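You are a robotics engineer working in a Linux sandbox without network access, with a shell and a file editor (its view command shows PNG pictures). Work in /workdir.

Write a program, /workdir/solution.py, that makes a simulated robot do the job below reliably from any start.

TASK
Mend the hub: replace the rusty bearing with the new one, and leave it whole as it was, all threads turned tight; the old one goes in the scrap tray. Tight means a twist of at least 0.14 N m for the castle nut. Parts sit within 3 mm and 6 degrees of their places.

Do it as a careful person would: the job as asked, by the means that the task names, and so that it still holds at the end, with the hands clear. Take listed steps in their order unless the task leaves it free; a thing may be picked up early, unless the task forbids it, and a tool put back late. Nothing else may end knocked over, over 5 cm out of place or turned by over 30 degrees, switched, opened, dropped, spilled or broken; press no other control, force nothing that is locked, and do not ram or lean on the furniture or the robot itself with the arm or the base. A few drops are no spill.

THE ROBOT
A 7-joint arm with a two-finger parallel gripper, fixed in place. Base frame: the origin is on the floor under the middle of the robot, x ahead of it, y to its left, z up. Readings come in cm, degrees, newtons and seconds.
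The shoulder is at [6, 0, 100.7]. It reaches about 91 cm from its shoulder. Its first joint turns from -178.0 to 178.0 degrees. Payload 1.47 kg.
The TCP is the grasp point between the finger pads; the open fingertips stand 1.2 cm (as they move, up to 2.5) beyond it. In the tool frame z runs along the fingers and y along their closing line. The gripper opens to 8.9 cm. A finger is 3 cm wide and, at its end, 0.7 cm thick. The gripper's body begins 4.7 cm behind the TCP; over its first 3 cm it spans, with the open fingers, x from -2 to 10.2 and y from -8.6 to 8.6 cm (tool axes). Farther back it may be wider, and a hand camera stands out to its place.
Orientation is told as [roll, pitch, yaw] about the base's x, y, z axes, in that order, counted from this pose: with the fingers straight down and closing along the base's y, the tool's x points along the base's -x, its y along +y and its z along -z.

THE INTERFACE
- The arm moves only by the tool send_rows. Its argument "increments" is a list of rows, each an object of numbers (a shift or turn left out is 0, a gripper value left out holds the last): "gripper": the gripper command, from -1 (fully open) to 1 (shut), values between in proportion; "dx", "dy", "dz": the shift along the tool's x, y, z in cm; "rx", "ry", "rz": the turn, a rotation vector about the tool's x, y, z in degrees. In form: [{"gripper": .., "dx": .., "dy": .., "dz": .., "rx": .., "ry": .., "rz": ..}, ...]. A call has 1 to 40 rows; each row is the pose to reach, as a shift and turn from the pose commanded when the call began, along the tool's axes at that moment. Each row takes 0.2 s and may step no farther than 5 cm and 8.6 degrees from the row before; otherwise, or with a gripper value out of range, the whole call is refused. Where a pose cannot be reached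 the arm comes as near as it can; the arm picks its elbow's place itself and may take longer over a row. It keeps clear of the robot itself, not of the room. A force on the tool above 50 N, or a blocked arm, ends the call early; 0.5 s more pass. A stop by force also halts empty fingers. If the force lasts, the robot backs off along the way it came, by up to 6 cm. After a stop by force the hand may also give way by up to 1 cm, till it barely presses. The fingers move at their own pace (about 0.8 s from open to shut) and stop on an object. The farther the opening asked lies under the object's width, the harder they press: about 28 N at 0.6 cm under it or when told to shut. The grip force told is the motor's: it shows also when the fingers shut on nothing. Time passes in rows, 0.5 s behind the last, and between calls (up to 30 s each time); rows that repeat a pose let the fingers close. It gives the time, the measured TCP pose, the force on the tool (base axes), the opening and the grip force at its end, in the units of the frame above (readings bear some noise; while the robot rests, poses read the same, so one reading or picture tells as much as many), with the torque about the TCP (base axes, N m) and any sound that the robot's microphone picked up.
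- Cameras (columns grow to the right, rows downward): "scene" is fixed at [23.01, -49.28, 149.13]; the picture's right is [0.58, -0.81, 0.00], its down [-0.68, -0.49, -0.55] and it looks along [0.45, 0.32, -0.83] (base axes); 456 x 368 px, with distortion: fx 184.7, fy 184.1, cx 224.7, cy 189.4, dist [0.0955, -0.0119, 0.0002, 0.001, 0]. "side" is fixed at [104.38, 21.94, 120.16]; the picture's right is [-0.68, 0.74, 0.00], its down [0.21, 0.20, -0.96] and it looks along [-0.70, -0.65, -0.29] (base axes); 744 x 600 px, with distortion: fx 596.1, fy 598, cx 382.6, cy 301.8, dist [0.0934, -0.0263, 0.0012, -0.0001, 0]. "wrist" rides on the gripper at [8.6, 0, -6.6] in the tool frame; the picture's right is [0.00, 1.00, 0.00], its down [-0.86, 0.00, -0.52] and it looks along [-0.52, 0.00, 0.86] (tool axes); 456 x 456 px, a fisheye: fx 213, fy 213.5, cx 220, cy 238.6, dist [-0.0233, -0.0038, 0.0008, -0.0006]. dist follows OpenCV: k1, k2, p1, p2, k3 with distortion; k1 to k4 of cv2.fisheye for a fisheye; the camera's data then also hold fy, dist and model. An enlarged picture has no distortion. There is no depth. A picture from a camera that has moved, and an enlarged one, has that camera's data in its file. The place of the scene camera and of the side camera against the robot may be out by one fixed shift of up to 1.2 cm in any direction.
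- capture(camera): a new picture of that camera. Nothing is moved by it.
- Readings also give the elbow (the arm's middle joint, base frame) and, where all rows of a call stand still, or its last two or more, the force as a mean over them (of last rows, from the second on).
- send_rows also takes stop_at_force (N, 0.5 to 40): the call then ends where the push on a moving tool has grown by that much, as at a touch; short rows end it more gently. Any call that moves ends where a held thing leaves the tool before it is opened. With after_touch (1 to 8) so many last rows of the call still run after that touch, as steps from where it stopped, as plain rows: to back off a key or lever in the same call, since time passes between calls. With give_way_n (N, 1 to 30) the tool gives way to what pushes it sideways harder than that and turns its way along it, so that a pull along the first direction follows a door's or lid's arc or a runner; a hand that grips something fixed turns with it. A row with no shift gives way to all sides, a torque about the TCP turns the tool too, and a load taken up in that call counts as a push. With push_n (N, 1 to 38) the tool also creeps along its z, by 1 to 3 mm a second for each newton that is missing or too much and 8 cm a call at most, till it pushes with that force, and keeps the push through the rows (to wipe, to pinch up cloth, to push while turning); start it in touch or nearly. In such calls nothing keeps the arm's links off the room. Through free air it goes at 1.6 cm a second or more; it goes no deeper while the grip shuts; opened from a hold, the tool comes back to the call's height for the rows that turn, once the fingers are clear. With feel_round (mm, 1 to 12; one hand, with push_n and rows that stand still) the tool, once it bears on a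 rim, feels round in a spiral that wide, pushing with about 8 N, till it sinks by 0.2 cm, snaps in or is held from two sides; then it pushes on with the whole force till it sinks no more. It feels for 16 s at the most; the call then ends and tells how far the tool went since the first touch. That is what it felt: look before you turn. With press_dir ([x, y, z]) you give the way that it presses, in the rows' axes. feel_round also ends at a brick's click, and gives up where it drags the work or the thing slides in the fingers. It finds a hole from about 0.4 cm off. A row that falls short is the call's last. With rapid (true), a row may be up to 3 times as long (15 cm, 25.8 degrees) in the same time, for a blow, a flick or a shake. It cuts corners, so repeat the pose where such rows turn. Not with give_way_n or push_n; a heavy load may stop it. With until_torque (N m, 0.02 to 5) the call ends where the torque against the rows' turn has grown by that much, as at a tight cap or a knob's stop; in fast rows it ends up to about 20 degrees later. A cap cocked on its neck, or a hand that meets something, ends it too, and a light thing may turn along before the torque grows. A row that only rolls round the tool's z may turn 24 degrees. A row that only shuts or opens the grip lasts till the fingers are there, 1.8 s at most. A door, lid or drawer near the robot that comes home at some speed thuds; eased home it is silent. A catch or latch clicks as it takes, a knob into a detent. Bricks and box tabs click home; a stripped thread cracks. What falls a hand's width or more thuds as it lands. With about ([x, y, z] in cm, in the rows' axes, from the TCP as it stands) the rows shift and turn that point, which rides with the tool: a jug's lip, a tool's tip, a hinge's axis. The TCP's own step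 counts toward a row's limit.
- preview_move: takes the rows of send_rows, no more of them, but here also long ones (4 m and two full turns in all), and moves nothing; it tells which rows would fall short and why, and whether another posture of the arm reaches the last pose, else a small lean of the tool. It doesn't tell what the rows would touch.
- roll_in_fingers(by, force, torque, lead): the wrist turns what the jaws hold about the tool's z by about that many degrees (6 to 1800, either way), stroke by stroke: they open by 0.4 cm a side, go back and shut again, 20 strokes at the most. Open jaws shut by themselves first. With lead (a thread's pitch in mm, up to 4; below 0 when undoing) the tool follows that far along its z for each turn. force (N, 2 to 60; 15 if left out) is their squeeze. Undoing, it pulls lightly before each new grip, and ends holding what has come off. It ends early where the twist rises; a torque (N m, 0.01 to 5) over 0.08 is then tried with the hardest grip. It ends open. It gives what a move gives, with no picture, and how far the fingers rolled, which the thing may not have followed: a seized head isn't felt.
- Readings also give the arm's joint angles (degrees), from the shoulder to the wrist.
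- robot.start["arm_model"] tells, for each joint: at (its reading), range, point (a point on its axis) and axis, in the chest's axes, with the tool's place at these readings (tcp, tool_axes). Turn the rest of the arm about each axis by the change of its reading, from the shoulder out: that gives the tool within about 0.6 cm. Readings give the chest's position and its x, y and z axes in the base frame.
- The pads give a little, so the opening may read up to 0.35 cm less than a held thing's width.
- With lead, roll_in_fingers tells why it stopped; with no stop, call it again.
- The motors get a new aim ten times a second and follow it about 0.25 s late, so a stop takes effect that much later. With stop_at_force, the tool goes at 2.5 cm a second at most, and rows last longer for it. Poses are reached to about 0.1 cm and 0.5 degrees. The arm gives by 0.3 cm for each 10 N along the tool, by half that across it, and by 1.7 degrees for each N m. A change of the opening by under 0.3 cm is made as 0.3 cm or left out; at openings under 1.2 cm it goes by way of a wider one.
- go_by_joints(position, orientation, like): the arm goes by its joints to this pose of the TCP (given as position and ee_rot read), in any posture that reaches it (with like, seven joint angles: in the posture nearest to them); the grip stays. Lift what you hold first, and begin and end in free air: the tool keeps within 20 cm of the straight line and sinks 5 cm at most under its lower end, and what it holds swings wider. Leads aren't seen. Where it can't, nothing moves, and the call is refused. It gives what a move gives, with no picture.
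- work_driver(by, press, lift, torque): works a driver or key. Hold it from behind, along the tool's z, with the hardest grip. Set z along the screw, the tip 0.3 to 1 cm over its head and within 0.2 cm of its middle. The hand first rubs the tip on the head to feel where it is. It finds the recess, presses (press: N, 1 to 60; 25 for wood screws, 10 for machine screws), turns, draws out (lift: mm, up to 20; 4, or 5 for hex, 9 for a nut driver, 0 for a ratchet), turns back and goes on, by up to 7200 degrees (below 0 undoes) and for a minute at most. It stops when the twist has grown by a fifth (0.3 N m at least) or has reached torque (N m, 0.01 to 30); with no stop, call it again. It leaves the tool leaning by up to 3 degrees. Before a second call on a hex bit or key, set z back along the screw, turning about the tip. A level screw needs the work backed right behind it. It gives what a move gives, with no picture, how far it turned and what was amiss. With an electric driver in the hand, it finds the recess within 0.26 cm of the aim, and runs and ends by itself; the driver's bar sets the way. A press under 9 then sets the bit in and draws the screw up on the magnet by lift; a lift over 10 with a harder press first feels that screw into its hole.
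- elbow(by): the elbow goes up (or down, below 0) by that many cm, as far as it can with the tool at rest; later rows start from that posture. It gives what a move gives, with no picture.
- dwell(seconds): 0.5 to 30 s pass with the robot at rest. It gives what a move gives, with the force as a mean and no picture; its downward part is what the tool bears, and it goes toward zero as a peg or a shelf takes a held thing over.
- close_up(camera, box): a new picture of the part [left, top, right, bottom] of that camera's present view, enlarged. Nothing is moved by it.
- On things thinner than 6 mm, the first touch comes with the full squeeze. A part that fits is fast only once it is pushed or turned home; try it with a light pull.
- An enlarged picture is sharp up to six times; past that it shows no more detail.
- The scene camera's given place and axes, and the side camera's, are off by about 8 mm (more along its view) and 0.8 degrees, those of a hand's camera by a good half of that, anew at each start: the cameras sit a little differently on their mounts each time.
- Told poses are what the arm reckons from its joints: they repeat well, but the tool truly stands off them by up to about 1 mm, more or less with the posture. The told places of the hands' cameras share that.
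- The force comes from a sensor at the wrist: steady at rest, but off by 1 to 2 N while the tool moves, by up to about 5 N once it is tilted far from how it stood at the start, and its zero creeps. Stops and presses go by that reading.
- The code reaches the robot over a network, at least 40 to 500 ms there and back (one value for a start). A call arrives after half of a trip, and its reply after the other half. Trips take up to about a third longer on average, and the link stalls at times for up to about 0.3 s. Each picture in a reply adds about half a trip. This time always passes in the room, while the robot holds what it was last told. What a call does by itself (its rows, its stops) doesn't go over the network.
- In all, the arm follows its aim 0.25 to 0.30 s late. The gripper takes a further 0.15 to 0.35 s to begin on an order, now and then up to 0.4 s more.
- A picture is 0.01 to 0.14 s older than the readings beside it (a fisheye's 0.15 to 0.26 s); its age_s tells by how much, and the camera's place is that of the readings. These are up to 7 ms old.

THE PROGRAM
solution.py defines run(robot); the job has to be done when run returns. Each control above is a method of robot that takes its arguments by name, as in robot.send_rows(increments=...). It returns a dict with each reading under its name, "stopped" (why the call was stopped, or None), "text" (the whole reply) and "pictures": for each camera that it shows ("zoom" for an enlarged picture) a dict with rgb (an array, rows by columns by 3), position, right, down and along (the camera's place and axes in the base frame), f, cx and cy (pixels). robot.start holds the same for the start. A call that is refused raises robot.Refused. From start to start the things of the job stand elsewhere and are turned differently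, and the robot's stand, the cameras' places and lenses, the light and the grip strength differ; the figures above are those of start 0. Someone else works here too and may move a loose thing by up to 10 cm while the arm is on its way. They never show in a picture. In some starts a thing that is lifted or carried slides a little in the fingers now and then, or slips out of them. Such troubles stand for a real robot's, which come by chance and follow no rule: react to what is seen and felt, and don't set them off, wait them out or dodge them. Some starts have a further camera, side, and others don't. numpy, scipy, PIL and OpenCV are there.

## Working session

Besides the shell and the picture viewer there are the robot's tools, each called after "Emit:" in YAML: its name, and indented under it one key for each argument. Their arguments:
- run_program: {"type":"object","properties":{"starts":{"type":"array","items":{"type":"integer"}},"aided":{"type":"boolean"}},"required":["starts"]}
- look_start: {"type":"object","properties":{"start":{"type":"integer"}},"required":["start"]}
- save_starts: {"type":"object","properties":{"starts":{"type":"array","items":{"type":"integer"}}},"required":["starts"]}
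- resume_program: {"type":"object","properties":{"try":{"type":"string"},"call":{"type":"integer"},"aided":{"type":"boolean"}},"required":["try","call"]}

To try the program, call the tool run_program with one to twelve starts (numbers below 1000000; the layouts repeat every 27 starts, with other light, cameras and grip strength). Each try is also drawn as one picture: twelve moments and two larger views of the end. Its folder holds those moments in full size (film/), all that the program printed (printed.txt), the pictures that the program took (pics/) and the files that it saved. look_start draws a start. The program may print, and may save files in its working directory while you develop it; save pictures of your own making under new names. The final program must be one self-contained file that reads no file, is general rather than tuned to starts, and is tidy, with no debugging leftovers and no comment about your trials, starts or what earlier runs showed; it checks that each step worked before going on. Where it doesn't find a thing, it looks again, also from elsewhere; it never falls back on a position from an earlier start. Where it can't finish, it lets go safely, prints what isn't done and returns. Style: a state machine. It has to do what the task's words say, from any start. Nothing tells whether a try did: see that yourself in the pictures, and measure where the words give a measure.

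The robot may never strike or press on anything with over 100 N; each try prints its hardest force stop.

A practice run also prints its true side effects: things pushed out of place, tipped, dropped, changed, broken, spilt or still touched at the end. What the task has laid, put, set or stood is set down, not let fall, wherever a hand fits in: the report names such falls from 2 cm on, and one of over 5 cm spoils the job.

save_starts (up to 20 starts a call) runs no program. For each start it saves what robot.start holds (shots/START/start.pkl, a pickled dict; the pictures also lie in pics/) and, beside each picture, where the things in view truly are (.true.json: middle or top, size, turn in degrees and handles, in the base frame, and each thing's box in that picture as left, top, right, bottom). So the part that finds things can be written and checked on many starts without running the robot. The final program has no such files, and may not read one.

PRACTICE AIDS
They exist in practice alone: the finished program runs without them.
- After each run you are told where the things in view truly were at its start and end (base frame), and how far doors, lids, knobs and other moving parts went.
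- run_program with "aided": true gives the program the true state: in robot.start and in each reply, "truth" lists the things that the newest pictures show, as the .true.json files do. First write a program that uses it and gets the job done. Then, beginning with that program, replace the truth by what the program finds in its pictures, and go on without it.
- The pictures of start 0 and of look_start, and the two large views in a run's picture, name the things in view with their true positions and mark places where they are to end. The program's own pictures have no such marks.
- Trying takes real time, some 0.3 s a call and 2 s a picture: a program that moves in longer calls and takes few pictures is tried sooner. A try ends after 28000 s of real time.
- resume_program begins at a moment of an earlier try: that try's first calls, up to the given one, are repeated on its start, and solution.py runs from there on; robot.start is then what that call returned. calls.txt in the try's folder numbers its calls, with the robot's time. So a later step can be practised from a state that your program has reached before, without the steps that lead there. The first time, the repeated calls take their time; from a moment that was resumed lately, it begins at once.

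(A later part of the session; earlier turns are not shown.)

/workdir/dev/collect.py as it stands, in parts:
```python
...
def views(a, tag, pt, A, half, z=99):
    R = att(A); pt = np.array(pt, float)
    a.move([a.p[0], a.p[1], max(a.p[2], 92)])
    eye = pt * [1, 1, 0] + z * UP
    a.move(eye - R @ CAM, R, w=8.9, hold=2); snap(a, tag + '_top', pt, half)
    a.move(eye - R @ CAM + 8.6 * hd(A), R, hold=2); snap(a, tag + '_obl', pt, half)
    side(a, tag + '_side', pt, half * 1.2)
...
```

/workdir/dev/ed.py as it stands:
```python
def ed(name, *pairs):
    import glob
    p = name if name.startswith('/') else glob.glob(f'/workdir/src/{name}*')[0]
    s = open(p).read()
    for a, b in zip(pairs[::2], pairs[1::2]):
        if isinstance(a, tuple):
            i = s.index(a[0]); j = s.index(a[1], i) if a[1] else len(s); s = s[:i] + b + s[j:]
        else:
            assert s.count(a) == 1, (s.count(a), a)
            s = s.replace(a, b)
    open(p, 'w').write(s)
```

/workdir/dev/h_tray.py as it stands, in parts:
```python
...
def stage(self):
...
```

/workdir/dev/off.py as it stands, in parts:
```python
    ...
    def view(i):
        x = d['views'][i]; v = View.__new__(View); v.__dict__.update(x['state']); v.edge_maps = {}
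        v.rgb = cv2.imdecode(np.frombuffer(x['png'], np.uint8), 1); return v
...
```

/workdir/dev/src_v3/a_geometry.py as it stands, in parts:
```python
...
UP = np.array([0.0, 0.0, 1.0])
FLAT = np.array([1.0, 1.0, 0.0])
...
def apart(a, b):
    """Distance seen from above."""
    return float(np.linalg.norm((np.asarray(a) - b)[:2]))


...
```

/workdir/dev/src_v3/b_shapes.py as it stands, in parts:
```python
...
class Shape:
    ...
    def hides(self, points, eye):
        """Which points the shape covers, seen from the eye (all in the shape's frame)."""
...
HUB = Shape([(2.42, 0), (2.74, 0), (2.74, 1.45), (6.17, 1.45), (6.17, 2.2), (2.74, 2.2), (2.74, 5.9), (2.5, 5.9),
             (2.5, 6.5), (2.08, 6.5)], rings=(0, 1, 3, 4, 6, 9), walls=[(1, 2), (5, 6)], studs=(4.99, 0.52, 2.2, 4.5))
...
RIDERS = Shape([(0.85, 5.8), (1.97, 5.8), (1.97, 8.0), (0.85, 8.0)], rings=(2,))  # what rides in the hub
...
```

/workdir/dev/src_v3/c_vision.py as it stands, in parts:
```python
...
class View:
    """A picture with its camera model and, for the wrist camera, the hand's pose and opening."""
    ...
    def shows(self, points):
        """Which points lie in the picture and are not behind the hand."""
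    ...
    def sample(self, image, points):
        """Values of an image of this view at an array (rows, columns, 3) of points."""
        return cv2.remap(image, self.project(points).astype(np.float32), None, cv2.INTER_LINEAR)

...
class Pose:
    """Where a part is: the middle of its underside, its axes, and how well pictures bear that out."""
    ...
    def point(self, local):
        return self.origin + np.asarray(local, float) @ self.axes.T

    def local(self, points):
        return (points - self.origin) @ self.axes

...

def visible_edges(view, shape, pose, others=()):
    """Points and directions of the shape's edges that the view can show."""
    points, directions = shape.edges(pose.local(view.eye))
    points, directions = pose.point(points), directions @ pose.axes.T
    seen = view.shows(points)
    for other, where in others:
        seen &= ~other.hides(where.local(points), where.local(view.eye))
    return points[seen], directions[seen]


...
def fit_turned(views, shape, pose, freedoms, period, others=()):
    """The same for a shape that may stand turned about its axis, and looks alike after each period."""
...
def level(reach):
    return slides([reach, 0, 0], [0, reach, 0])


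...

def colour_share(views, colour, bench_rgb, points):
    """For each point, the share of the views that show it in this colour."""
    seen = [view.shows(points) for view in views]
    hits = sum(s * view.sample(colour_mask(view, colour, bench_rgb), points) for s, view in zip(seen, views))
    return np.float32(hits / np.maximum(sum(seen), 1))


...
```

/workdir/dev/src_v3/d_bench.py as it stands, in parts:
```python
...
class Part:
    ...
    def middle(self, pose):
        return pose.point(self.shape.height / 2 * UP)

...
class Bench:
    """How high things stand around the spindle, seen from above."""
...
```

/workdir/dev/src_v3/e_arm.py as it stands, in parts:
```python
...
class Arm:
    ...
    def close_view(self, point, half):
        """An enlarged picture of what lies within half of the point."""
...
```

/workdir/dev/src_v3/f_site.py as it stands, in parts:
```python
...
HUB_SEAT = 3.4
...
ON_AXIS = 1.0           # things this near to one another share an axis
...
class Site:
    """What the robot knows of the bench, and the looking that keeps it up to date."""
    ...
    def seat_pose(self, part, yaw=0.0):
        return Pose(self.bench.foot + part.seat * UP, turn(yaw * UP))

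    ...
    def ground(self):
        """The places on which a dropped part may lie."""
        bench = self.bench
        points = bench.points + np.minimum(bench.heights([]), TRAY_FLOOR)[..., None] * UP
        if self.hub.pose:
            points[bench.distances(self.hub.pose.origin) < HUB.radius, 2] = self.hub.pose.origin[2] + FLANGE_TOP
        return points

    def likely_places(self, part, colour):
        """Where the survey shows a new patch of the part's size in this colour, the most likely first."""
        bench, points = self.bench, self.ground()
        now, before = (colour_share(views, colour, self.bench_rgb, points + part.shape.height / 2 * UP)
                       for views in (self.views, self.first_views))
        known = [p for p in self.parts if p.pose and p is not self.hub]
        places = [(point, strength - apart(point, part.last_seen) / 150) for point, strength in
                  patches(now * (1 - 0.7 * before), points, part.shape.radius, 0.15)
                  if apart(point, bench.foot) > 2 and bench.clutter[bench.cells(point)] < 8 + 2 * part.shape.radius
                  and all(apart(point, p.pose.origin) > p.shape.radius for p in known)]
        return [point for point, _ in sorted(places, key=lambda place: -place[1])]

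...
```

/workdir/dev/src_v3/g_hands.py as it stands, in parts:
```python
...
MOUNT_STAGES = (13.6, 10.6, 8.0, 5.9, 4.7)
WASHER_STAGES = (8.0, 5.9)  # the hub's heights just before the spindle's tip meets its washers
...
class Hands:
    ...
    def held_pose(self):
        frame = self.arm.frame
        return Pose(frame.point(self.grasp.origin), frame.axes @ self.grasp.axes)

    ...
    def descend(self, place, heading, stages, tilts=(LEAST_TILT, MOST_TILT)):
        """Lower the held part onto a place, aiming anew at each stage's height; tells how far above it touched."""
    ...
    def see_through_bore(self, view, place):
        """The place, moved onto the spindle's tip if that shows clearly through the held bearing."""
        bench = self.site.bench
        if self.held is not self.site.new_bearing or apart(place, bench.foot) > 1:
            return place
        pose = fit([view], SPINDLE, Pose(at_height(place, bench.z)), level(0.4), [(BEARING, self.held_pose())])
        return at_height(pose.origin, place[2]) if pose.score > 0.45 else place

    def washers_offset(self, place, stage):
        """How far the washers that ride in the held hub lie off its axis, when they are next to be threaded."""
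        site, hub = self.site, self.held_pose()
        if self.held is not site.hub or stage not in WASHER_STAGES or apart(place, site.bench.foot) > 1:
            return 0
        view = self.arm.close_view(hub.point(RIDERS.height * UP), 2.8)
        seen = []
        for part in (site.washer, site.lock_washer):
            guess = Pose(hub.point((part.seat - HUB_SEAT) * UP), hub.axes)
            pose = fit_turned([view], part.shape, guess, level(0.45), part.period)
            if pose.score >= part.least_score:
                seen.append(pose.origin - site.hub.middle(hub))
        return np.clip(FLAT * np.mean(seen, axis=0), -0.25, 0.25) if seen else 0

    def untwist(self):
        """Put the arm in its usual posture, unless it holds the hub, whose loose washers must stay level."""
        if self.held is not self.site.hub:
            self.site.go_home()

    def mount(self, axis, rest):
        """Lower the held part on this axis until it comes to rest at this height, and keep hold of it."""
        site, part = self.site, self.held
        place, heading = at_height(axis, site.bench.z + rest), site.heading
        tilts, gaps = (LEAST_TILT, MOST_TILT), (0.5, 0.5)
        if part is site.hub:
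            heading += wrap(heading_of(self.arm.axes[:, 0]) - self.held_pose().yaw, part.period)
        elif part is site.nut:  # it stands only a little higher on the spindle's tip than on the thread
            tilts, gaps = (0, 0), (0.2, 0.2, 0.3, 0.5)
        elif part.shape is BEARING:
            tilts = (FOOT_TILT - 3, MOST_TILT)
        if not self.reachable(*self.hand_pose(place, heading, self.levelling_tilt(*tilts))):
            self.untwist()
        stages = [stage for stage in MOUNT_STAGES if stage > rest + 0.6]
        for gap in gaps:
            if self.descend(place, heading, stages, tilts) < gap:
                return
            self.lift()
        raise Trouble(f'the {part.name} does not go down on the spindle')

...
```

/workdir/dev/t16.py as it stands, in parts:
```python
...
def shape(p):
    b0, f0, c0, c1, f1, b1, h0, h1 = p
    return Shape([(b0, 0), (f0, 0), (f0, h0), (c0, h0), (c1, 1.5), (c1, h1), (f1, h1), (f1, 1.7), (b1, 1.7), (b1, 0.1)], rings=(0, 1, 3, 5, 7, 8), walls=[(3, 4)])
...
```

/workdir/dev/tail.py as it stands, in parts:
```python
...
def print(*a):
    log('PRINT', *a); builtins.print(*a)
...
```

```bash
cd /workdir; cat > /tmp/e.py <<'E'
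from ed import ed
ed('c_',
"""def colour_share(views, colour, bench_rgb, points):
    \"\"\"For each point, the share of the views that show it in this colour.\"\"\"
    seen = [view.shows(points) for view in views]
""",
"""def colour_share(views, colour, bench_rgb, points, others=()):
    \"\"\"For each point, the share of the views that show it in this colour.\"\"\"
    seen = [in_sight(view, points.reshape(-1, 3), others).reshape(points.shape[:-1]) for view in views]
""",
"""def visible_edges(view, shape, pose, others=()):
""",
"""def in_sight(view, points, others):
    \"\"\"Which points the view shows past these other (shape, pose) pairs.\"\"\"
    seen = view.shows(points)
    for other, where in others:
        seen &= ~other.hides(where.local(points), where.local(view.eye))
    return seen


def visible_edges(view, shape, pose, others=()):
""",
"""    seen = view.shows(points)
    for other, where in others:
        seen &= ~other.hides(where.local(points), where.local(view.eye))
    return points[seen], directions[seen]
""",
"""    seen = in_sight(view, points, others)
    return points[seen], directions[seen]
""")
ed('f_',
"""        now, before = (colour_share(views, colour, self.bench_rgb, points + part.shape.height / 2 * UP)
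""",
"""        others = [(HUB, self.hub.pose), (RIDERS, self.hub.pose)] if self.hub.pose else []
        now, before = (colour_share(views, colour, self.bench_rgb, points + part.shape.height / 2 * UP, others)
""")
ed('g_',
("""    def washers_offset(self, place, stage):""", """    def untwist(self):"""),
'''    def see_riding_washer(self):
        """The toothed washer's pose, if it is seen to lie flat on top of the held hub."""
        part, hub = self.site.lock_washer, self.held_pose()
        guess = Pose(hub.point((part.seat - HUB_SEAT) * UP), hub.axes)
        pose = fit_turned([self.arm.close_view(guess.origin, 2.8)], part.shape, guess, level(0.45), part.period)
        return pose if pose.score >= part.least_score else None

    def washers_offset(self, place, stage):
        """How far the washers that ride in the held hub lie off its axis, when they are next to be threaded."""
        site = self.site
        if self.held is not site.hub or stage not in WASHER_STAGES or apart(place, site.bench.foot) > ON_AXIS:
            return 0
        washer = self.see_riding_washer()
        return np.clip(FLAT * (washer.origin - site.hub.middle(self.held_pose())), -0.25, 0.25) if washer else 0

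    def mount_stages(self, rest):
        """The heights at which to aim anew. If washers catch on the tip and tilt, the hub goes back up a stage."""
        yield from (stage for stage in MOUNT_STAGES if stage > rest + 0.6)
        for _ in range(3):
            if self.held is not self.site.hub or self.see_riding_washer():
                return
            yield from MOUNT_STAGES[-2:]

''',
"""        stages = [stage for stage in MOUNT_STAGES if stage > rest + 0.6]
""", "",
"""self.descend(place, heading, stages, tilts) < gap""", """self.descend(place, heading, self.mount_stages(rest), tilts) < gap""",
"""apart(place, bench.foot) > 1:
            return place""", """apart(place, bench.foot) > ON_AXIS:
            return place""")
E
cd dev; PYTHONPATH=. python /tmp/e.py; cd ..; awk 'length>120' src/*.py; cat dev/h_resume.py; grep -n "" runs/079_start3022/calls.txt | sed -n '1,3p'; grep -n " 66[0-9]\.[0-9]\| 67[0-5]\.[0-9]" runs/079_start3022/calls.txt | head -20; cat > /tmp/t.py <<'E'
import pickle,cv2,numpy as np,sys,glob,time
exec(''.join(open(f).read() for f in sorted(glob.glob('/workdir/src/*.py'))))
def load(v):
    w=View.__new__(View); w.__dict__.update(v['state']); w.rgb=cv2.imdecode(np.frombuffer(v['png'],np.uint8),1); w.edge_maps={}; return w
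d=pickle.load(open('runs/079_start3022/shots.pkl','rb')); V=d['views']
s=Site(None); s.bench=Bench(d['foot']); s.heading=d['heading']; s.bench_rgb=d['bench_rgb']; s.hub.pose=s.seat_pose(s.hub,s.heading)
s.lock_washer.last_seen=d['foot']
s.first_views=[load(v) for v in V[:22] if v['state']['fisheye']]; print(len(s.first_views))
for n in (83,86):
    s.views=[load(v) for v in V[79:n]]
    t=time.time(); print(s.likely_places(s.lock_washer,'blue'),time.time()-t)
pts=s.ground()+0.1*UP
ims=[]
for v in s.views[:4]:
    sh=colour_share([v],'blue',s.bench_rgb,pts,[(HUB,s.hub.pose),(RIDERS,s.hub.pose)]); se=in_sight(v,pts.reshape(-1,3),[(HUB,s.hub.pose),(RIDERS,s.hub.pose)]).reshape(sh.shape)
    im=v.sample(v.rgb,pts)[:,:,::-1].copy(); im[~se]//=3; im2=im.copy(); im2[sh>0.5]=(255,0,255)
    ims.append(cv2.resize(np.vstack([im[68:109,68:109],im2[68:109,68:109]]),None,fx=6,fy=6,interpolation=cv2.INTER_NEAREST))
cv2.imwrite('pics/s.png',np.hstack(ims))
E
python /tmp/t.py
```

```text
KNOWN = {'32': ([65.77, -30.39, 73.96], -44.975, [0.08, 0.22, -0.08, -0.14, 0.08, -0.07]),
         '132': ([58.67, -37.46, 74.01], -45.017, [0.11, -0.1, -0.26, -0.13, 0.2, 0.28]),
         '135': ([62.11, -40.89, 73.9], -45.16, [-0.59, -0.02, 0.13, 0.1, -0.07, -0.1])}
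WHICH = 'XXX'
_spy = Spy.__init__
def spy(s, robot):
    _spy(s, robot)
    s.start = dict(pickle.load(open(f'/workdir/shots/{WHICH}/start.pkl', 'rb')), **{k: v for k, v in robot.start.items() if k != 'pictures'})
Spy.__init__ = spy
def find_hub(self):
    site, arm = self.site, self.arm
    foot, heading, mount = KNOWN[WHICH]
    arm.mount_error = np.array(mount)
    site.set_hub(Pose(np.add(foot, HUB_SEAT * UP), turn(heading * UP)))
    site.hub.pose = site.cap.pose = None
    site.survey()
    for part, name in ((site.hub, 'flanged hub body'), (site.cap, 'dust cap'), (site.nut, 'castle nut'), (site.new_bearing, 'new bearing')):
        t = TRUTH[name]
        site.note(part, Pose(at_height(t['centre'], site.bench.z), turn(t['yaw'] * UP)))
    site.first_views = [site.views[0]][:0] or site.views[:0]
    site.old_bearing.last_seen = np.array(TRUTH['rusty bearing']['centre'])
    log('TRUTH', TRUTH['rusty bearing'], TRUTH.get('scrap tray'))
    return 'scrap_old_bearing'
Job.find_hub = find_hub
Job.seat_new_bearing = lambda self: 'done'
_likely = Site.likely_places
def likely(self, part, colour):
    if not self.first_views:
        self.first_views = [View(dict(self.arm.robot.start['pictures']['scene']))]
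    return _likely(self, part, colour)
Site.likely_places = likely
1:1 1.2 s dwell
2:2 1.2 s capture
3:3 4.9 s go_by_joints
351:351 662.8 s send_rows
352:352 664.0 s dwell
353:353 664.0 s close_up
354:354 666.1 s send_rows
355:355 668.1 s send_rows
356:356 668.2 s preview_move
357:357 669.4 s send_rows
358:358 670.4 s send_rows
359:359 671.5 s dwell
360:360 671.6 s close_up
361:361 672.2 s preview_move
362:362 673.2 s send_rows
363:363 674.4 s dwell
364:364 674.5 s close_up
365:365 674.7 s preview_move
366:366 675.7 s send_rows
12
[] 4.679022312164307
[] 5.516531705856323
```

View /workdir/pics/s.png

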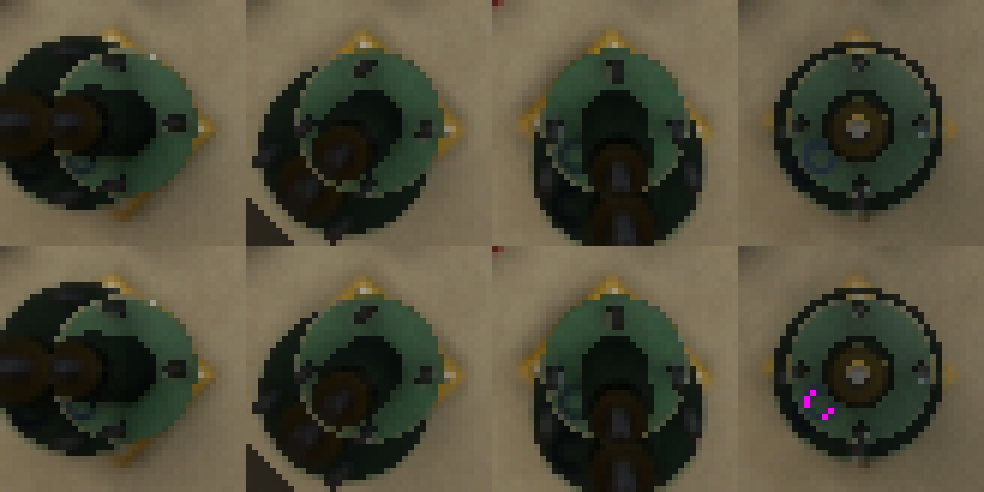

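```bash
cd /workdir; ls; wc -l src/*.py; diff -r dev/src_v3 src | head -300
```

```text
build.py
dev
pics
runs
shots
solution.py
src
start0
   73 src/a_geometry.py
  179 src/b_shapes.py
  270 src/c_vision.py
  205 src/d_bench.py
  186 src/e_arm.py
  358 src/f_site.py
  478 src/g_hands.py
  206 src/h_job.py
 1955 total
diff -r dev/src_v3/c_vision.py src/c_vision.py
95a96,103
> def in_sight(view, points, others):
>     """Which points the view shows past these other (shape, pose) pairs."""
>     seen = view.shows(points)
>     for other, where in others:
>         seen &= ~other.hides(where.local(points), where.local(view.eye))
>     return seen
> 
> 
100,102c108
<     seen = view.shows(points)
<     for other, where in others:
<         seen &= ~other.hides(where.local(points), where.local(view.eye))
---
>     seen = in_sight(view, points, others)
247c253
< def colour_share(views, colour, bench_rgb, points):
---
> def colour_share(views, colour, bench_rgb, points, others=()):
249c255
<     seen = [view.shows(points) for view in views]
---
>     seen = [in_sight(view, points.reshape(-1, 3), others).reshape(points.shape[:-1]) for view in views]
diff -r dev/src_v3/f_site.py src/f_site.py
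324c324,325
<         now, before = (colour_share(views, colour, self.bench_rgb, points + part.shape.height / 2 * UP)
---
>         others = [(HUB, self.hub.pose), (RIDERS, self.hub.pose)] if self.hub.pose else []
>         now, before = (colour_share(views, colour, self.bench_rgb, points + part.shape.height / 2 * UP, others)
diff -r dev/src_v3/g_hands.py src/g_hands.py
396c396
<         if self.held is not self.site.new_bearing or apart(place, bench.foot) > 1:
---
>         if self.held is not self.site.new_bearing or apart(place, bench.foot) > ON_AXIS:
400a401,407
>     def see_riding_washer(self):
>         """The toothed washer's pose, if it is seen to lie flat on top of the held hub."""
>         part, hub = self.site.lock_washer, self.held_pose()
>         guess = Pose(hub.point((part.seat - HUB_SEAT) * UP), hub.axes)
>         pose = fit_turned([self.arm.close_view(guess.origin, 2.8)], part.shape, guess, level(0.45), part.period)
>         return pose if pose.score >= part.least_score else None
> 
403,404c410,411
<         site, hub = self.site, self.held_pose()
<         if self.held is not site.hub or stage not in WASHER_STAGES or apart(place, site.bench.foot) > 1:
---
>         site = self.site
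>         if self.held is not site.hub or stage not in WASHER_STAGES or apart(place, site.bench.foot) > ON_AXIS:
406,413c413,422
<         view = self.arm.close_view(hub.point(RIDERS.height * UP), 2.8)
<         seen = []
<         for part in (site.washer, site.lock_washer):
<             guess = Pose(hub.point((part.seat - HUB_SEAT) * UP), hub.axes)
<             pose = fit_turned([view], part.shape, guess, level(0.45), part.period)
<             if pose.score >= part.least_score:
<                 seen.append(pose.origin - site.hub.middle(hub))
<         return np.clip(FLAT * np.mean(seen, axis=0), -0.25, 0.25) if seen else 0
---
>         washer = self.see_riding_washer()
>         return np.clip(FLAT * (washer.origin - site.hub.middle(self.held_pose())), -0.25, 0.25) if washer else 0
> 
>     def mount_stages(self, rest):
>         """The heights at which to aim anew. If washers catch on the tip and tilt, the hub goes back up a stage."""
>         yield from (stage for stage in MOUNT_STAGES if stage > rest + 0.6)
>         for _ in range(3):
>             if self.held is not self.site.hub or self.see_riding_washer():
>                 return
>             yield from MOUNT_STAGES[-2:]
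433d441
<         stages = [stage for stage in MOUNT_STAGES if stage > rest + 0.6]
435c443
<             if self.descend(place, heading, stages, tilts) < gap:
---
>             if self.descend(place, heading, self.mount_stages(rest), tilts) < gap:
```

```bash
cd /workdir; cat src/a_geometry.py src/b_shapes.py; cat build.py; cat dev/h_resume.py; cat dev/tail.py
```

```text
"""Replace the hub's rusty inner bearing.

The robot finds the hub, calibrates its wrist camera on it and maps the bench. It takes off the dust
cap and the castle nut, lifts off the hub with the outer bearing and the washers riding in it, lays
the rusty bearing in the scrap tray, seats the new one and builds everything up again. Each state
looks before it acts and checks what it did; a part that was dropped or moved is searched for.

Lengths are in cm, angles in degrees, forces in N.
"""
import collections
import contextlib
import copy
import dataclasses
import functools
import itertools
import math

import cv2
import numpy as np
from scipy.spatial.transform import Rotation

# ---------------------------------------------------------------- geometry

UP = np.array([0.0, 0.0, 1.0])
FLAT = np.array([1.0, 1.0, 0.0])
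TOOL_ZERO = np.diag([-1.0, 1.0, -1.0])


def unit(v):
    return v / (np.linalg.norm(v, axis=-1, keepdims=True) + 1e-12)


def turn(rotation_vector):
    """Rotation matrix of a rotation vector in degrees."""
    return Rotation.from_rotvec(rotation_vector, degrees=True).as_matrix()


def toward(heading):
    return np.array([math.cos(math.radians(heading)), math.sin(math.radians(heading)), 0.0])


def heading_of(v):
    return math.degrees(math.atan2(v[1], v[0]))


def wrap(angle, period=360.0):
    return (angle + period / 2) % period - period / 2


def apart(a, b):
    """Distance seen from above."""
    return float(np.linalg.norm((np.asarray(a) - b)[:2]))


def at_height(point, z):
    return np.array([point[0], point[1], z], float)


def attitude(heading, tilt=0.0):
    """Tool axes: fingers down, camera toward the heading, fingertips swung that way by the tilt."""
    s, c = math.sin(math.radians(tilt)), math.cos(math.radians(tilt))
    x, z = c * toward(heading) + s * UP, s * toward(heading) - c * UP
    return np.column_stack([x, np.cross(z, x), z])


def axes_of(ee_rot):
    return Rotation.from_euler('xyz', ee_rot, degrees=True).as_matrix() @ TOOL_ZERO


def ee_rot_of(axes):
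    return Rotation.from_matrix(axes @ TOOL_ZERO).as_euler('xyz', degrees=True).tolist()


# ------------------------------------------------------------------ shapes

FULL_OPENING = 8.9
CAMERA_PLACE = np.array([8.6, 0.0, -6.6])


def fingertip(width):
    """How far the fingertips stand beyond the TCP."""
    return float(np.interp(width, [0, 2, 4, 5, 6, 7, 8.9], [2.45, 2.5, 2.4, 2.27, 2.08, 1.84, 1.2]))


def hand_boxes(width, margin=0.0):
    """The hand as boxes in the tool's axes; the wrist and the camera come last."""
    half, tip = width / 2, fingertip(width)
    boxes = []
    for x, y, z in ((1.5, (half, half + 0.75), (tip - 1.2, tip)),
                    (1.6, (half, half + 1.5), (tip - 4.0, tip - 1.2)),
                    (1.5, (half - 0.3, half + 2.4), (-3.2, tip - 4.0)),
                    (1.2, (min(half, 2.0), half + 3.6), (-4.6, -3.2)),
                    (0.8, (5.0, min(half + 4.9, 8.6)), (-8.0, -4.2))):
        boxes += [([-x, y[0], z[0]], [x, y[1], z[1]]), ([-x, -y[1], z[0]], [x, -y[0], z[1]])]
    boxes += [([-2.7, -5.4, -8.0], [2.7, 5.4, -4.55]), ([-3.6, -5.4, -15.0], [3.6, 5.4, -8.0]),
              ([-5.7, -2.5, -12.6], [-3.0, 2.5, -7.2]), ([-4.5, -4.5, -24.0], [4.5, 4.5, -15.0]),
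              ([7.0, -1.6, -10.5], [11.0, 1.6, -4.7])]
    return [(np.array(low) - margin, np.array(high) + margin) for low, high in boxes]


@functools.lru_cache(maxsize=None)
def hand_points(width):
    """Points that fill the hand."""
    boxes = [np.meshgrid(*(np.linspace(a, b, int((b - a) / 0.6) + 2) for a, b in zip(low, high)))
             for low, high in hand_boxes(width)]
    return np.vstack([np.stack(box, axis=-1).reshape(-1, 3) for box in boxes])


class Shape:
    """A turned part: its outline as (radius, height) corners, and which of them show as rings.

    Walls are the pairs of corners whose sides show. Studs are (ring radius, radius, foot, top).
    """

    def __init__(self, outline, rings, walls=(), studs=None):
        self.outline = np.array(outline, float)
        self.radius, self.height = self.outline.max(0)
        self.bore = self.outline[:, 0].min()
        self.walls = [self.outline[list(pair)] for pair in walls]
        self.studs = studs
        self.solid = np.zeros((int(self.height * 50) + 3, int(self.radius * 50) + 3), np.uint8)
        cv2.fillPoly(self.solid, [np.round(self.outline * 50).astype(np.int32)], 1)
        self.solid = cv2.erode(self.solid, np.ones((3, 3), np.uint8))
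        circles = [(np.array([0, 0, h]), r) for r, h in self.outline[list(rings)]]
        if studs:
            circles += [(studs[0] * toward(a) + studs[3] * UP, studs[1] * 0.8) for a in (45, 135, 225, 315)]
        self.points, self.directions = map(np.vstack, zip(*(self.ring(*c) for c in circles)))
        self.discs = circles
        self.hull = np.vstack([self.ring(h * UP, r)[0] for r, h in self.outline])

    @staticmethod
    def ring(middle, radius):
        spokes = np.array([toward(a) for a in np.linspace(0, 360, int(16 + 18 * radius), endpoint=False)])
        return middle + radius * spokes, np.cross(UP, spokes)

    @staticmethod
    def line(a, b):
        steps = np.linspace(0.1, 0.9, max(2, int(np.linalg.norm(b - a) / 0.2)))[:, None]
        return a + steps * (b - a), np.tile(unit(b - a), (len(steps), 1))

    def contains(self, points):
        r = (np.hypot(points[..., 0], points[..., 1]) * 50 + 0.5).astype(int)
        h = np.floor(points[..., 2] * 50 + 0.5).astype(int)
        rows, columns = self.solid.shape
        inside = (h > 0) & (self.solid[np.clip(h, 0, rows - 1), np.minimum(r, columns - 1)] > 0)
        if self.studs:
            ring, radius, foot, top = self.studs
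            off = np.abs(points[..., :2]) - ring * math.sqrt(0.5)
            inside |= ((np.hypot(off[..., 0], off[..., 1]) < radius) & (points[..., 2] > foot)
                       & (points[..., 2] < top - 0.03))
        return inside

    def hides(self, points, eye):
        """Which points the shape covers, seen from the eye (all in the shape's frame)."""
        rays = unit(eye - points)
        nearest = np.einsum('ij,ij->i', self.height / 2 * UP - points, rays)[:, None]
        span = math.hypot(self.radius, self.height / 2)
        steps = np.linspace(0, 1, 70) ** 1.5 * np.minimum(2 * span, np.maximum(nearest + span, 0))
        steps += np.maximum(nearest - span, 0.06)
        return self.contains(points[:, None] + steps[..., None] * rays[:, None]).any(1)

    def edges(self, eye):
        parts = [(self.points, self.directions)]
        for (r0, h0), (r1, h1) in self.walls:
            lean = (r0 + (r1 - r0) / (h1 - h0) * (eye[2] - h0)) / (math.hypot(*eye[:2]) + 1e-9)
            for side in (-1, 1) if abs(lean) < 0.9 else ():
                spoke = toward(heading_of(eye) + side * math.degrees(math.acos(lean)))
                parts.append(self.line(r0 * spoke + h0 * UP, r1 * spoke + h1 * UP))
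        points, directions = map(np.vstack, zip(*parts))
        seen = ~self.hides(points, eye)
        return points[seen], directions[seen]


class Stamped(Shape):
    """A flat part with a round hole: slabs of (corners, foot, top) that stand on one another."""

    def __init__(self, slabs, bore):
        self.radius = max(np.linalg.norm(corners, axis=1).max() for corners, _, _ in slabs)
        self.height, self.bore, self.walls = slabs[-1][2], bore, ()
        self.tops = np.zeros((201, 201), np.float32)
        parts = [self.ring(h * UP, bore) for h in (0, slabs[0][2])]
        for corners, foot, top in slabs:
            cv2.fillPoly(self.tops, [np.round(corners[:, :2] * 50 + 100).astype(np.int32)], top)
            for a, b in zip(corners, np.roll(corners, 1, axis=0)):
                parts.append(self.line(a + top * UP, b + top * UP))
                if top - foot > 0.4:
                    parts.append(self.line(a + foot * UP, a + top * UP))
                if top - foot > 0.8:
                    parts.append(self.line(a + foot * UP, b + foot * UP))
        cv2.circle(self.tops, (100, 100), round(bore * 50), 0, -1)
        self.tops = cv2.erode(self.tops, np.ones((3, 3), np.uint8))
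        self.points, self.directions = map(np.vstack, zip(*parts))
        self.discs = [(self.height * UP, self.radius)]
        self.hull = self.points

    def contains(self, points):
        x, y = (np.clip(points[..., i] * 50 + 100.5, 0, 200).astype(int) for i in (0, 1))
        return (points[..., 2] > 0.02) & (points[..., 2] < self.tops[y, x] - 0.02)


class Wire(Shape):
    """Straight edges that nothing hides."""

    def __init__(self, lines):
        self.points, self.directions = map(np.vstack, zip(*(self.line(a, b) for a, b in lines)))

    def edges(self, eye):
        return self.points, self.directions


def open_fingers():
    """Their outline as the wrist camera sees it, in the tool's axes."""
    pad = [(-1.42, 4.44, -2.4), (-1.42, 4.44, 1.12), (1.42, 4.44, 1.12)]
    back = [(1.5, 4.6, 1.12), (1.5, 5.16, 1.12), (1.5, 5.16, -0.3)]
    paths = [np.multiply(corners, [1, side, 1]) for corners in (pad, back) for side in (1, -1)]
    return Wire([line for path in paths for line in zip(path, path[1:])])


def castle_nut():
    slabs = [(np.array([1.385 * toward(a) for a in range(30, 390, 60)]), 0, 1.07)]
    tooth = np.array([[0.88, -0.265, 0], [1.12, -0.265, 0], [1.12, 0.265, 0], [0.88, 0.265, 0]])
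    return Stamped(slabs + [(tooth @ turn(a * UP), 1.07, 1.58) for a in range(0, 360, 60)], 0.87)


def toothed_washer():
    tooth = ((1.31, -13), (1.57, -2), (1.57, 2), (1.31, 13))
    return Stamped([(np.array([r * toward(a + b) for a in range(0, 360, 30) for r, b in tooth]), 0, 0.2)], 0.84)


OPEN_FINGERS = open_fingers()
CAP = Shape([(2.55, 0), (2.78, 0), (2.78, 0.15), (2.68, 0.2), (2.49, 4.1), (1.5, 4.3), (0, 4.4), (0, 4.25),
             (2.4, 3.95)], rings=(0, 1, 2, 4), walls=[(3, 4)])
NUT = castle_nut()
LOCK_WASHER = toothed_washer()
WASHER = Shape([(0.85, 0), (1.92, 0), (1.92, 0.3), (0.85, 0.3)], rings=(1, 2, 3))
OUTER_BEARING = Shape([(1.1, 0), (1.56, 0), (1.56, 0.09), (1.78, 0.09), (1.96, 1.5), (1.96, 1.65), (1.76, 1.65),
                       (1.76, 1.7), (1.0, 1.7), (1.0, 0.1)], rings=(0, 1, 3, 5, 7, 8), walls=[(3, 4)])
BEARING = Shape([(1.29, 0), (2.27, 0), (2.27, 0.15), (2.09, 1.51), (1.88, 1.51), (1.88, 1.6), (1.29, 1.6)],
                rings=(0, 1, 3, 5, 6), walls=[(2, 3)])
HUB = Shape([(2.42, 0), (2.74, 0), (2.74, 1.45), (6.17, 1.45), (6.17, 2.2), (2.74, 2.2), (2.74, 5.9), (2.5, 5.9),
             (2.5, 6.5), (2.08, 6.5)], rings=(0, 1, 3, 4, 6, 9), walls=[(1, 2), (5, 6)], studs=(4.99, 0.52, 2.2, 4.5))
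FLANGE_FOOT, FLANGE_TOP = HUB.outline[3:5, 1]
NOSE_RADIUS = HUB.outline[8, 0]
RIDERS = Shape([(0.85, 5.8), (1.97, 5.8), (1.97, 8.0), (0.85, 8.0)], rings=(2,))  # what rides in the hub
SPINDLE = Shape([(0, 0), (1.7, 0), (1.7, 3.4), (1.24, 3.4), (1.24, 5.2), (0.98, 7.5), (0.98, 10.1), (0.8, 10.25),
                 (0.8, 12.8), (0.66, 12.95), (0, 12.95)], rings=(8, 9), walls=[(7, 8)])
THREAD_PITCH = 1.5  # mm
PLATE_REACH, PLATE_HEIGHT = 9.0, 0.8
BLOCK_REACH, BLOCK_HEIGHT = 2.9, 2.6
TRAY_SIZE, TRAY_RIM, TRAY_FLOOR = np.array([13.0, 11.0]), 3.0, 0.4


import sys, glob
s = ''.join(open(f).read() for f in sorted(glob.glob('/workdir/src/*.py')))
if len(sys.argv) > 1:
    t = open('/workdir/dev/tail.py').read()
    if len(sys.argv) > 2: t = t.replace('#HOOKS', open(sys.argv[2]).read())
    s += t
compile(s, 'solution.py', 'exec')
open('/workdir/solution.py', 'w').write(s)
print(len(s.splitlines()), 'lines')
KNOWN = {'32': ([65.77, -30.39, 73.96], -44.975, [0.08, 0.22, -0.08, -0.14, 0.08, -0.07]),
         '132': ([58.67, -37.46, 74.01], -45.017, [0.11, -0.1, -0.26, -0.13, 0.2, 0.28]),
         '135': ([62.11, -40.89, 73.9], -45.16, [-0.59, -0.02, 0.13, 0.1, -0.07, -0.1])}
WHICH = 'XXX'
_spy = Spy.__init__
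def spy(s, robot):
    _spy(s, robot)
    s.start = dict(pickle.load(open(f'/workdir/shots/{WHICH}/start.pkl', 'rb')), **{k: v for k, v in robot.start.items() if k != 'pictures'})
Spy.__init__ = spy
def find_hub(self):
    site, arm = self.site, self.arm
    foot, heading, mount = KNOWN[WHICH]
    arm.mount_error = np.array(mount)
    site.set_hub(Pose(np.add(foot, HUB_SEAT * UP), turn(heading * UP)))
    site.hub.pose = site.cap.pose = None
    site.survey()
    for part, name in ((site.hub, 'flanged hub body'), (site.cap, 'dust cap'), (site.nut, 'castle nut'), (site.new_bearing, 'new bearing')):
        t = TRUTH[name]
        site.note(part, Pose(at_height(t['centre'], site.bench.z), turn(t['yaw'] * UP)))
    site.first_views = [site.views[0]][:0] or site.views[:0]
    site.old_bearing.last_seen = np.array(TRUTH['rusty bearing']['centre'])
    log('TRUTH', TRUTH['rusty bearing'], TRUTH.get('scrap tray'))
    return 'scrap_old_bearing'
Job.find_hub = find_hub
Job.seat_new_bearing = lambda self: 'done'
_likely = Site.likely_places
def likely(self, part, colour):
    if not self.first_views:
        self.first_views = [View(dict(self.arm.robot.start['pictures']['scene']))]
    return _likely(self, part, colour)
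Site.likely_places = likely


# ================= development only
import re, time, pickle, builtins, traceback
DEV = dict(drop=None, save=True)
#OPTIONS
LOG = open('log.txt', 'w')
def log(*a): builtins.print(*a, file=LOG, flush=True)
def print(*a):
    log('PRINT', *a); builtins.print(*a)
np.set_printoptions(precision=2, suppress=True, linewidth=200)
TRUTH, SHOTS, J = {}, [], [None]
TN = {id(CAP): ['dust cap'], id(NUT): ['castle nut'], id(HUB): ['flanged hub body'], id(BEARING): ['rusty bearing', 'new bearing'],
      id(WASHER): ['spindle washer'], id(LOCK_WASHER): ['toothed lock washer'], id(OUTER_BEARING): ['outer bearing']}
SN = {id(CAP): 'cap', id(NUT): 'nut', id(HUB): 'hub', id(BEARING): 'brg', id(WASHER): 'washer', id(LOCK_WASHER): 'lock', id(OUTER_BEARING): 'outer', id(SPINDLE): 'spindle', id(OPEN_FINGERS): 'fingers'}
def short(r):
    t = r['text'].replace('\n', ' | ')
    t = re.sub(r'\| (chest position|chest axes|elbow|joints allow|picture)[^|]*', '', t)
    t = re.sub(r"the force on the tool changed by as much as was asked[^|]*", 'TOUCH', t)
    for a, b in (('position:', 'p'), ('ee_rot:', 'r'), ('wrist_force:', 'F'), ('wrist_torque:', 'T'), ('grip_width:', 'w'), ('finger_force:', 'ff'), ('mean force:', 'mF'), ('joint angles:', 'j'), (', ', ','), (' | ', ' ')): t = t.replace(a, b)
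    return t
class Spy:
    def __init__(s, robot): s.r = robot; s.start = robot.start; s.Refused = robot.Refused; s.take(robot.start)
    def take(s, r):
        for t in r.get('truth') or []: TRUTH[t['name']] = t
    def __getattr__(s, name):
        def call(**kw):
            try: r = getattr(s.r, name)(**kw)
            except s.Refused as e:
                log('  REFUSED', name, e); raise
            s.take(r)
            if name == 'preview_move':
                if 'fall short' in r['text']: log('  preview:', r['text'][:160].replace('\n', ' '))
            elif name not in ('capture', 'close_up', 'dwell'):
                log('  ' + name[:4], len(kw.get('increments', [])), kw.get('stop_at_force', ''), short(r), ('miss %s' % (np.array(r['position']) - J[0].arm.position - J[0].arm.axes @ [kw['increments'][-1].get(k, 0) for k in ('dx', 'dy', 'dz')]) if name == 'send_rows' and not r['stopped'] else ''))
            return r
        return call
def err(shape, pose):
    if shape is OPEN_FINGERS: return ''
    c = pose.point(shape.height / 2 * UP)
    ts = [TRUTH[n] for n in TN.get(id(shape), []) if n in TRUTH]
    if not ts: return ''
    t = min(ts, key=lambda t: np.linalg.norm(c - t['centre']))
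    return 'err %s true tilt %s yaw %s' % (c - t['centre'], t['tilt'], t['yaw'])
_fit = fit
_best = best_of
def best_of(poses):
    p = _best(poses); note_fit('best', *p.dev, p); return p
def fit(views, shape, pose, freedoms, others=(), rounds=4):
    p = _fit(views, shape, pose, freedoms, others, rounds)
    who = traceback.extract_stack(limit=2)[0].name
    p.dev = (views, shape, pose, others)
    if who != '<genexpr>': note_fit(who, *p.dev, p)
    return p
def note_fit(who, views, shape, pose, others, p):
    log('    fit', who, SN[id(shape)], 's %.3f' % p.score, p.origin, 'moved', p.origin - pose.origin, 'tilt %.0f yaw %.0f' % (p.tilt, p.yaw), err(shape, p), '#%d' % getattr(views[0], 'n', -1))
    for v in views: v.fits = getattr(v, 'fits', []) + [(shape, p, others)]
def wrap_view(name):
    f = getattr(Arm, name)
    def g(self, *a):
        [o.edge_maps.clear() for o in SHOTS[-8:]]; v = f(self, *a); v.n = len(SHOTS); v.tag = STATE[0]; v.truth = dict(TRUTH); SHOTS.append(v); return v
    setattr(Arm, name, g)
STATE = ['start']
wrap_view('close_view'); wrap_view('wide_view')
def trace(cls, name):
    f = getattr(cls, name)
    def g(self, *a, **k):
        if cls is Job and name in Job.STEPS: STATE[0] = name
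        show = lambda x: x.name if isinstance(x, Part) else ('Pose%s' % x.origin if isinstance(x, Pose) else ('[%d]' % len(x) if isinstance(x, list) else ('' if callable(x) else str(x)[:60])))
        log('STATE' if cls is Job else ' >', name, *map(show, a), 't', J[0].arm.reply['t'] if J[0] else '')
        r = f(self, *a, **k)
        if name in ('choose_way', 'choose_place', 'descend', 'see_tray', 'likely_places', 'examine'): log(' <', name, r if name != 'likely_places' else np.array(r[:6]).round(1).tolist())
        if name == 'see_tray' and r: log('   tray', self.bench.tray.origin, self.bench.tray.yaw, TRUTH.get('scrap'))
        if name in ('calibrate', 'see_axis'): log('   foot', self.bench.foot, 'heading', self.heading, 'mount', self.arm.mount_error)
        return r
    setattr(cls, name, g)
for n in list(Job.STEPS) + ['recover']: trace(Job, n)
for n in 'calibrate survey see_tray see_axis search examine likely_places go_home look_from_above'.split(): trace(Site, n)
for n in 'choose_way straddle pick lift descend release choose_place mount let_go'.split(): trace(Hands, n)
_recover = Job.recover
def recover(self, trouble):
    if not isinstance(trouble, (Trouble, self.robot.Refused)): print('UNEXPECTED', traceback.format_exc()[-700:])
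    _recover(self, trouble)
Job.recover = recover
#HOOKS
def dump(job):
    ims = []
    for v in SHOTS:
        im = v.rgb.copy(); fits = getattr(v, 'fits', [])
        s = 300 / im.shape[0]; im = cv2.resize(im, None, fx=s, fy=s, interpolation=cv2.INTER_AREA)
        for sh in {id(f[0]) for f in fits}:
            shape, p, o = max((f for f in fits if id(f[0]) == sh), key=lambda f: f[1].score)
            for u, w in (v.project(visible_edges(v, shape, p, o)[0]) + 0.5) * s - 0.5: cv2.circle(im, (int(u * 16), int(w * 16)), 10, (255, 0, 255), -1, cv2.LINE_AA, 4)
        cv2.putText(im, '%d %s %s' % (v.n, v.tag, '%.2f' % max(f[1].score for f in fits) if fits else ''), (3, 13), 0, 0.42, (0, 255, 255), 1)
        ims.append(cv2.imencode('.jpg', im[:, :, ::-1])[1].tobytes())
    data = dict(ims=ims)
    if job.site.bench: data.update(heights=job.site.bench.heights(job.site.placed()), foot=job.site.bench.foot, heading=job.site.heading, bench_rgb=job.site.bench_rgb)
    if DEV['save']:
        data['views'] = [dict(png=cv2.imencode('.jpg', v.rgb, [cv2.IMWRITE_JPEG_QUALITY, 97, cv2.IMWRITE_JPEG_SAMPLING_FACTOR, cv2.IMWRITE_JPEG_SAMPLING_FACTOR_444])[1].tobytes(), tag=v.tag, truth=v.truth,
                              fits=[(SN[id(sh)], p.origin, p.axes, p.score) for sh, p, o in getattr(v, 'fits', [])],
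                              state={k: x for k, x in v.__dict__.items() if k not in ('rgb', 'lab', 'edge_maps', 'fits', 'truth')}) for v in SHOTS]
    pickle.dump(data, open('shots.pkl', 'wb'))
def run(robot):
    t0 = time.process_time()
    job = J[0] = Job(Spy(robot))
    try: job.run()
    except Exception:
        log(traceback.format_exc()); builtins.print(traceback.format_exc()[-600:])
    import resource; log('END rss', resource.getrusage(0).ru_maxrss // 1024, 't', job.arm.reply['t'], 'cpu', round(time.process_time() - t0), 'views', len(SHOTS))
    dump(job)
```

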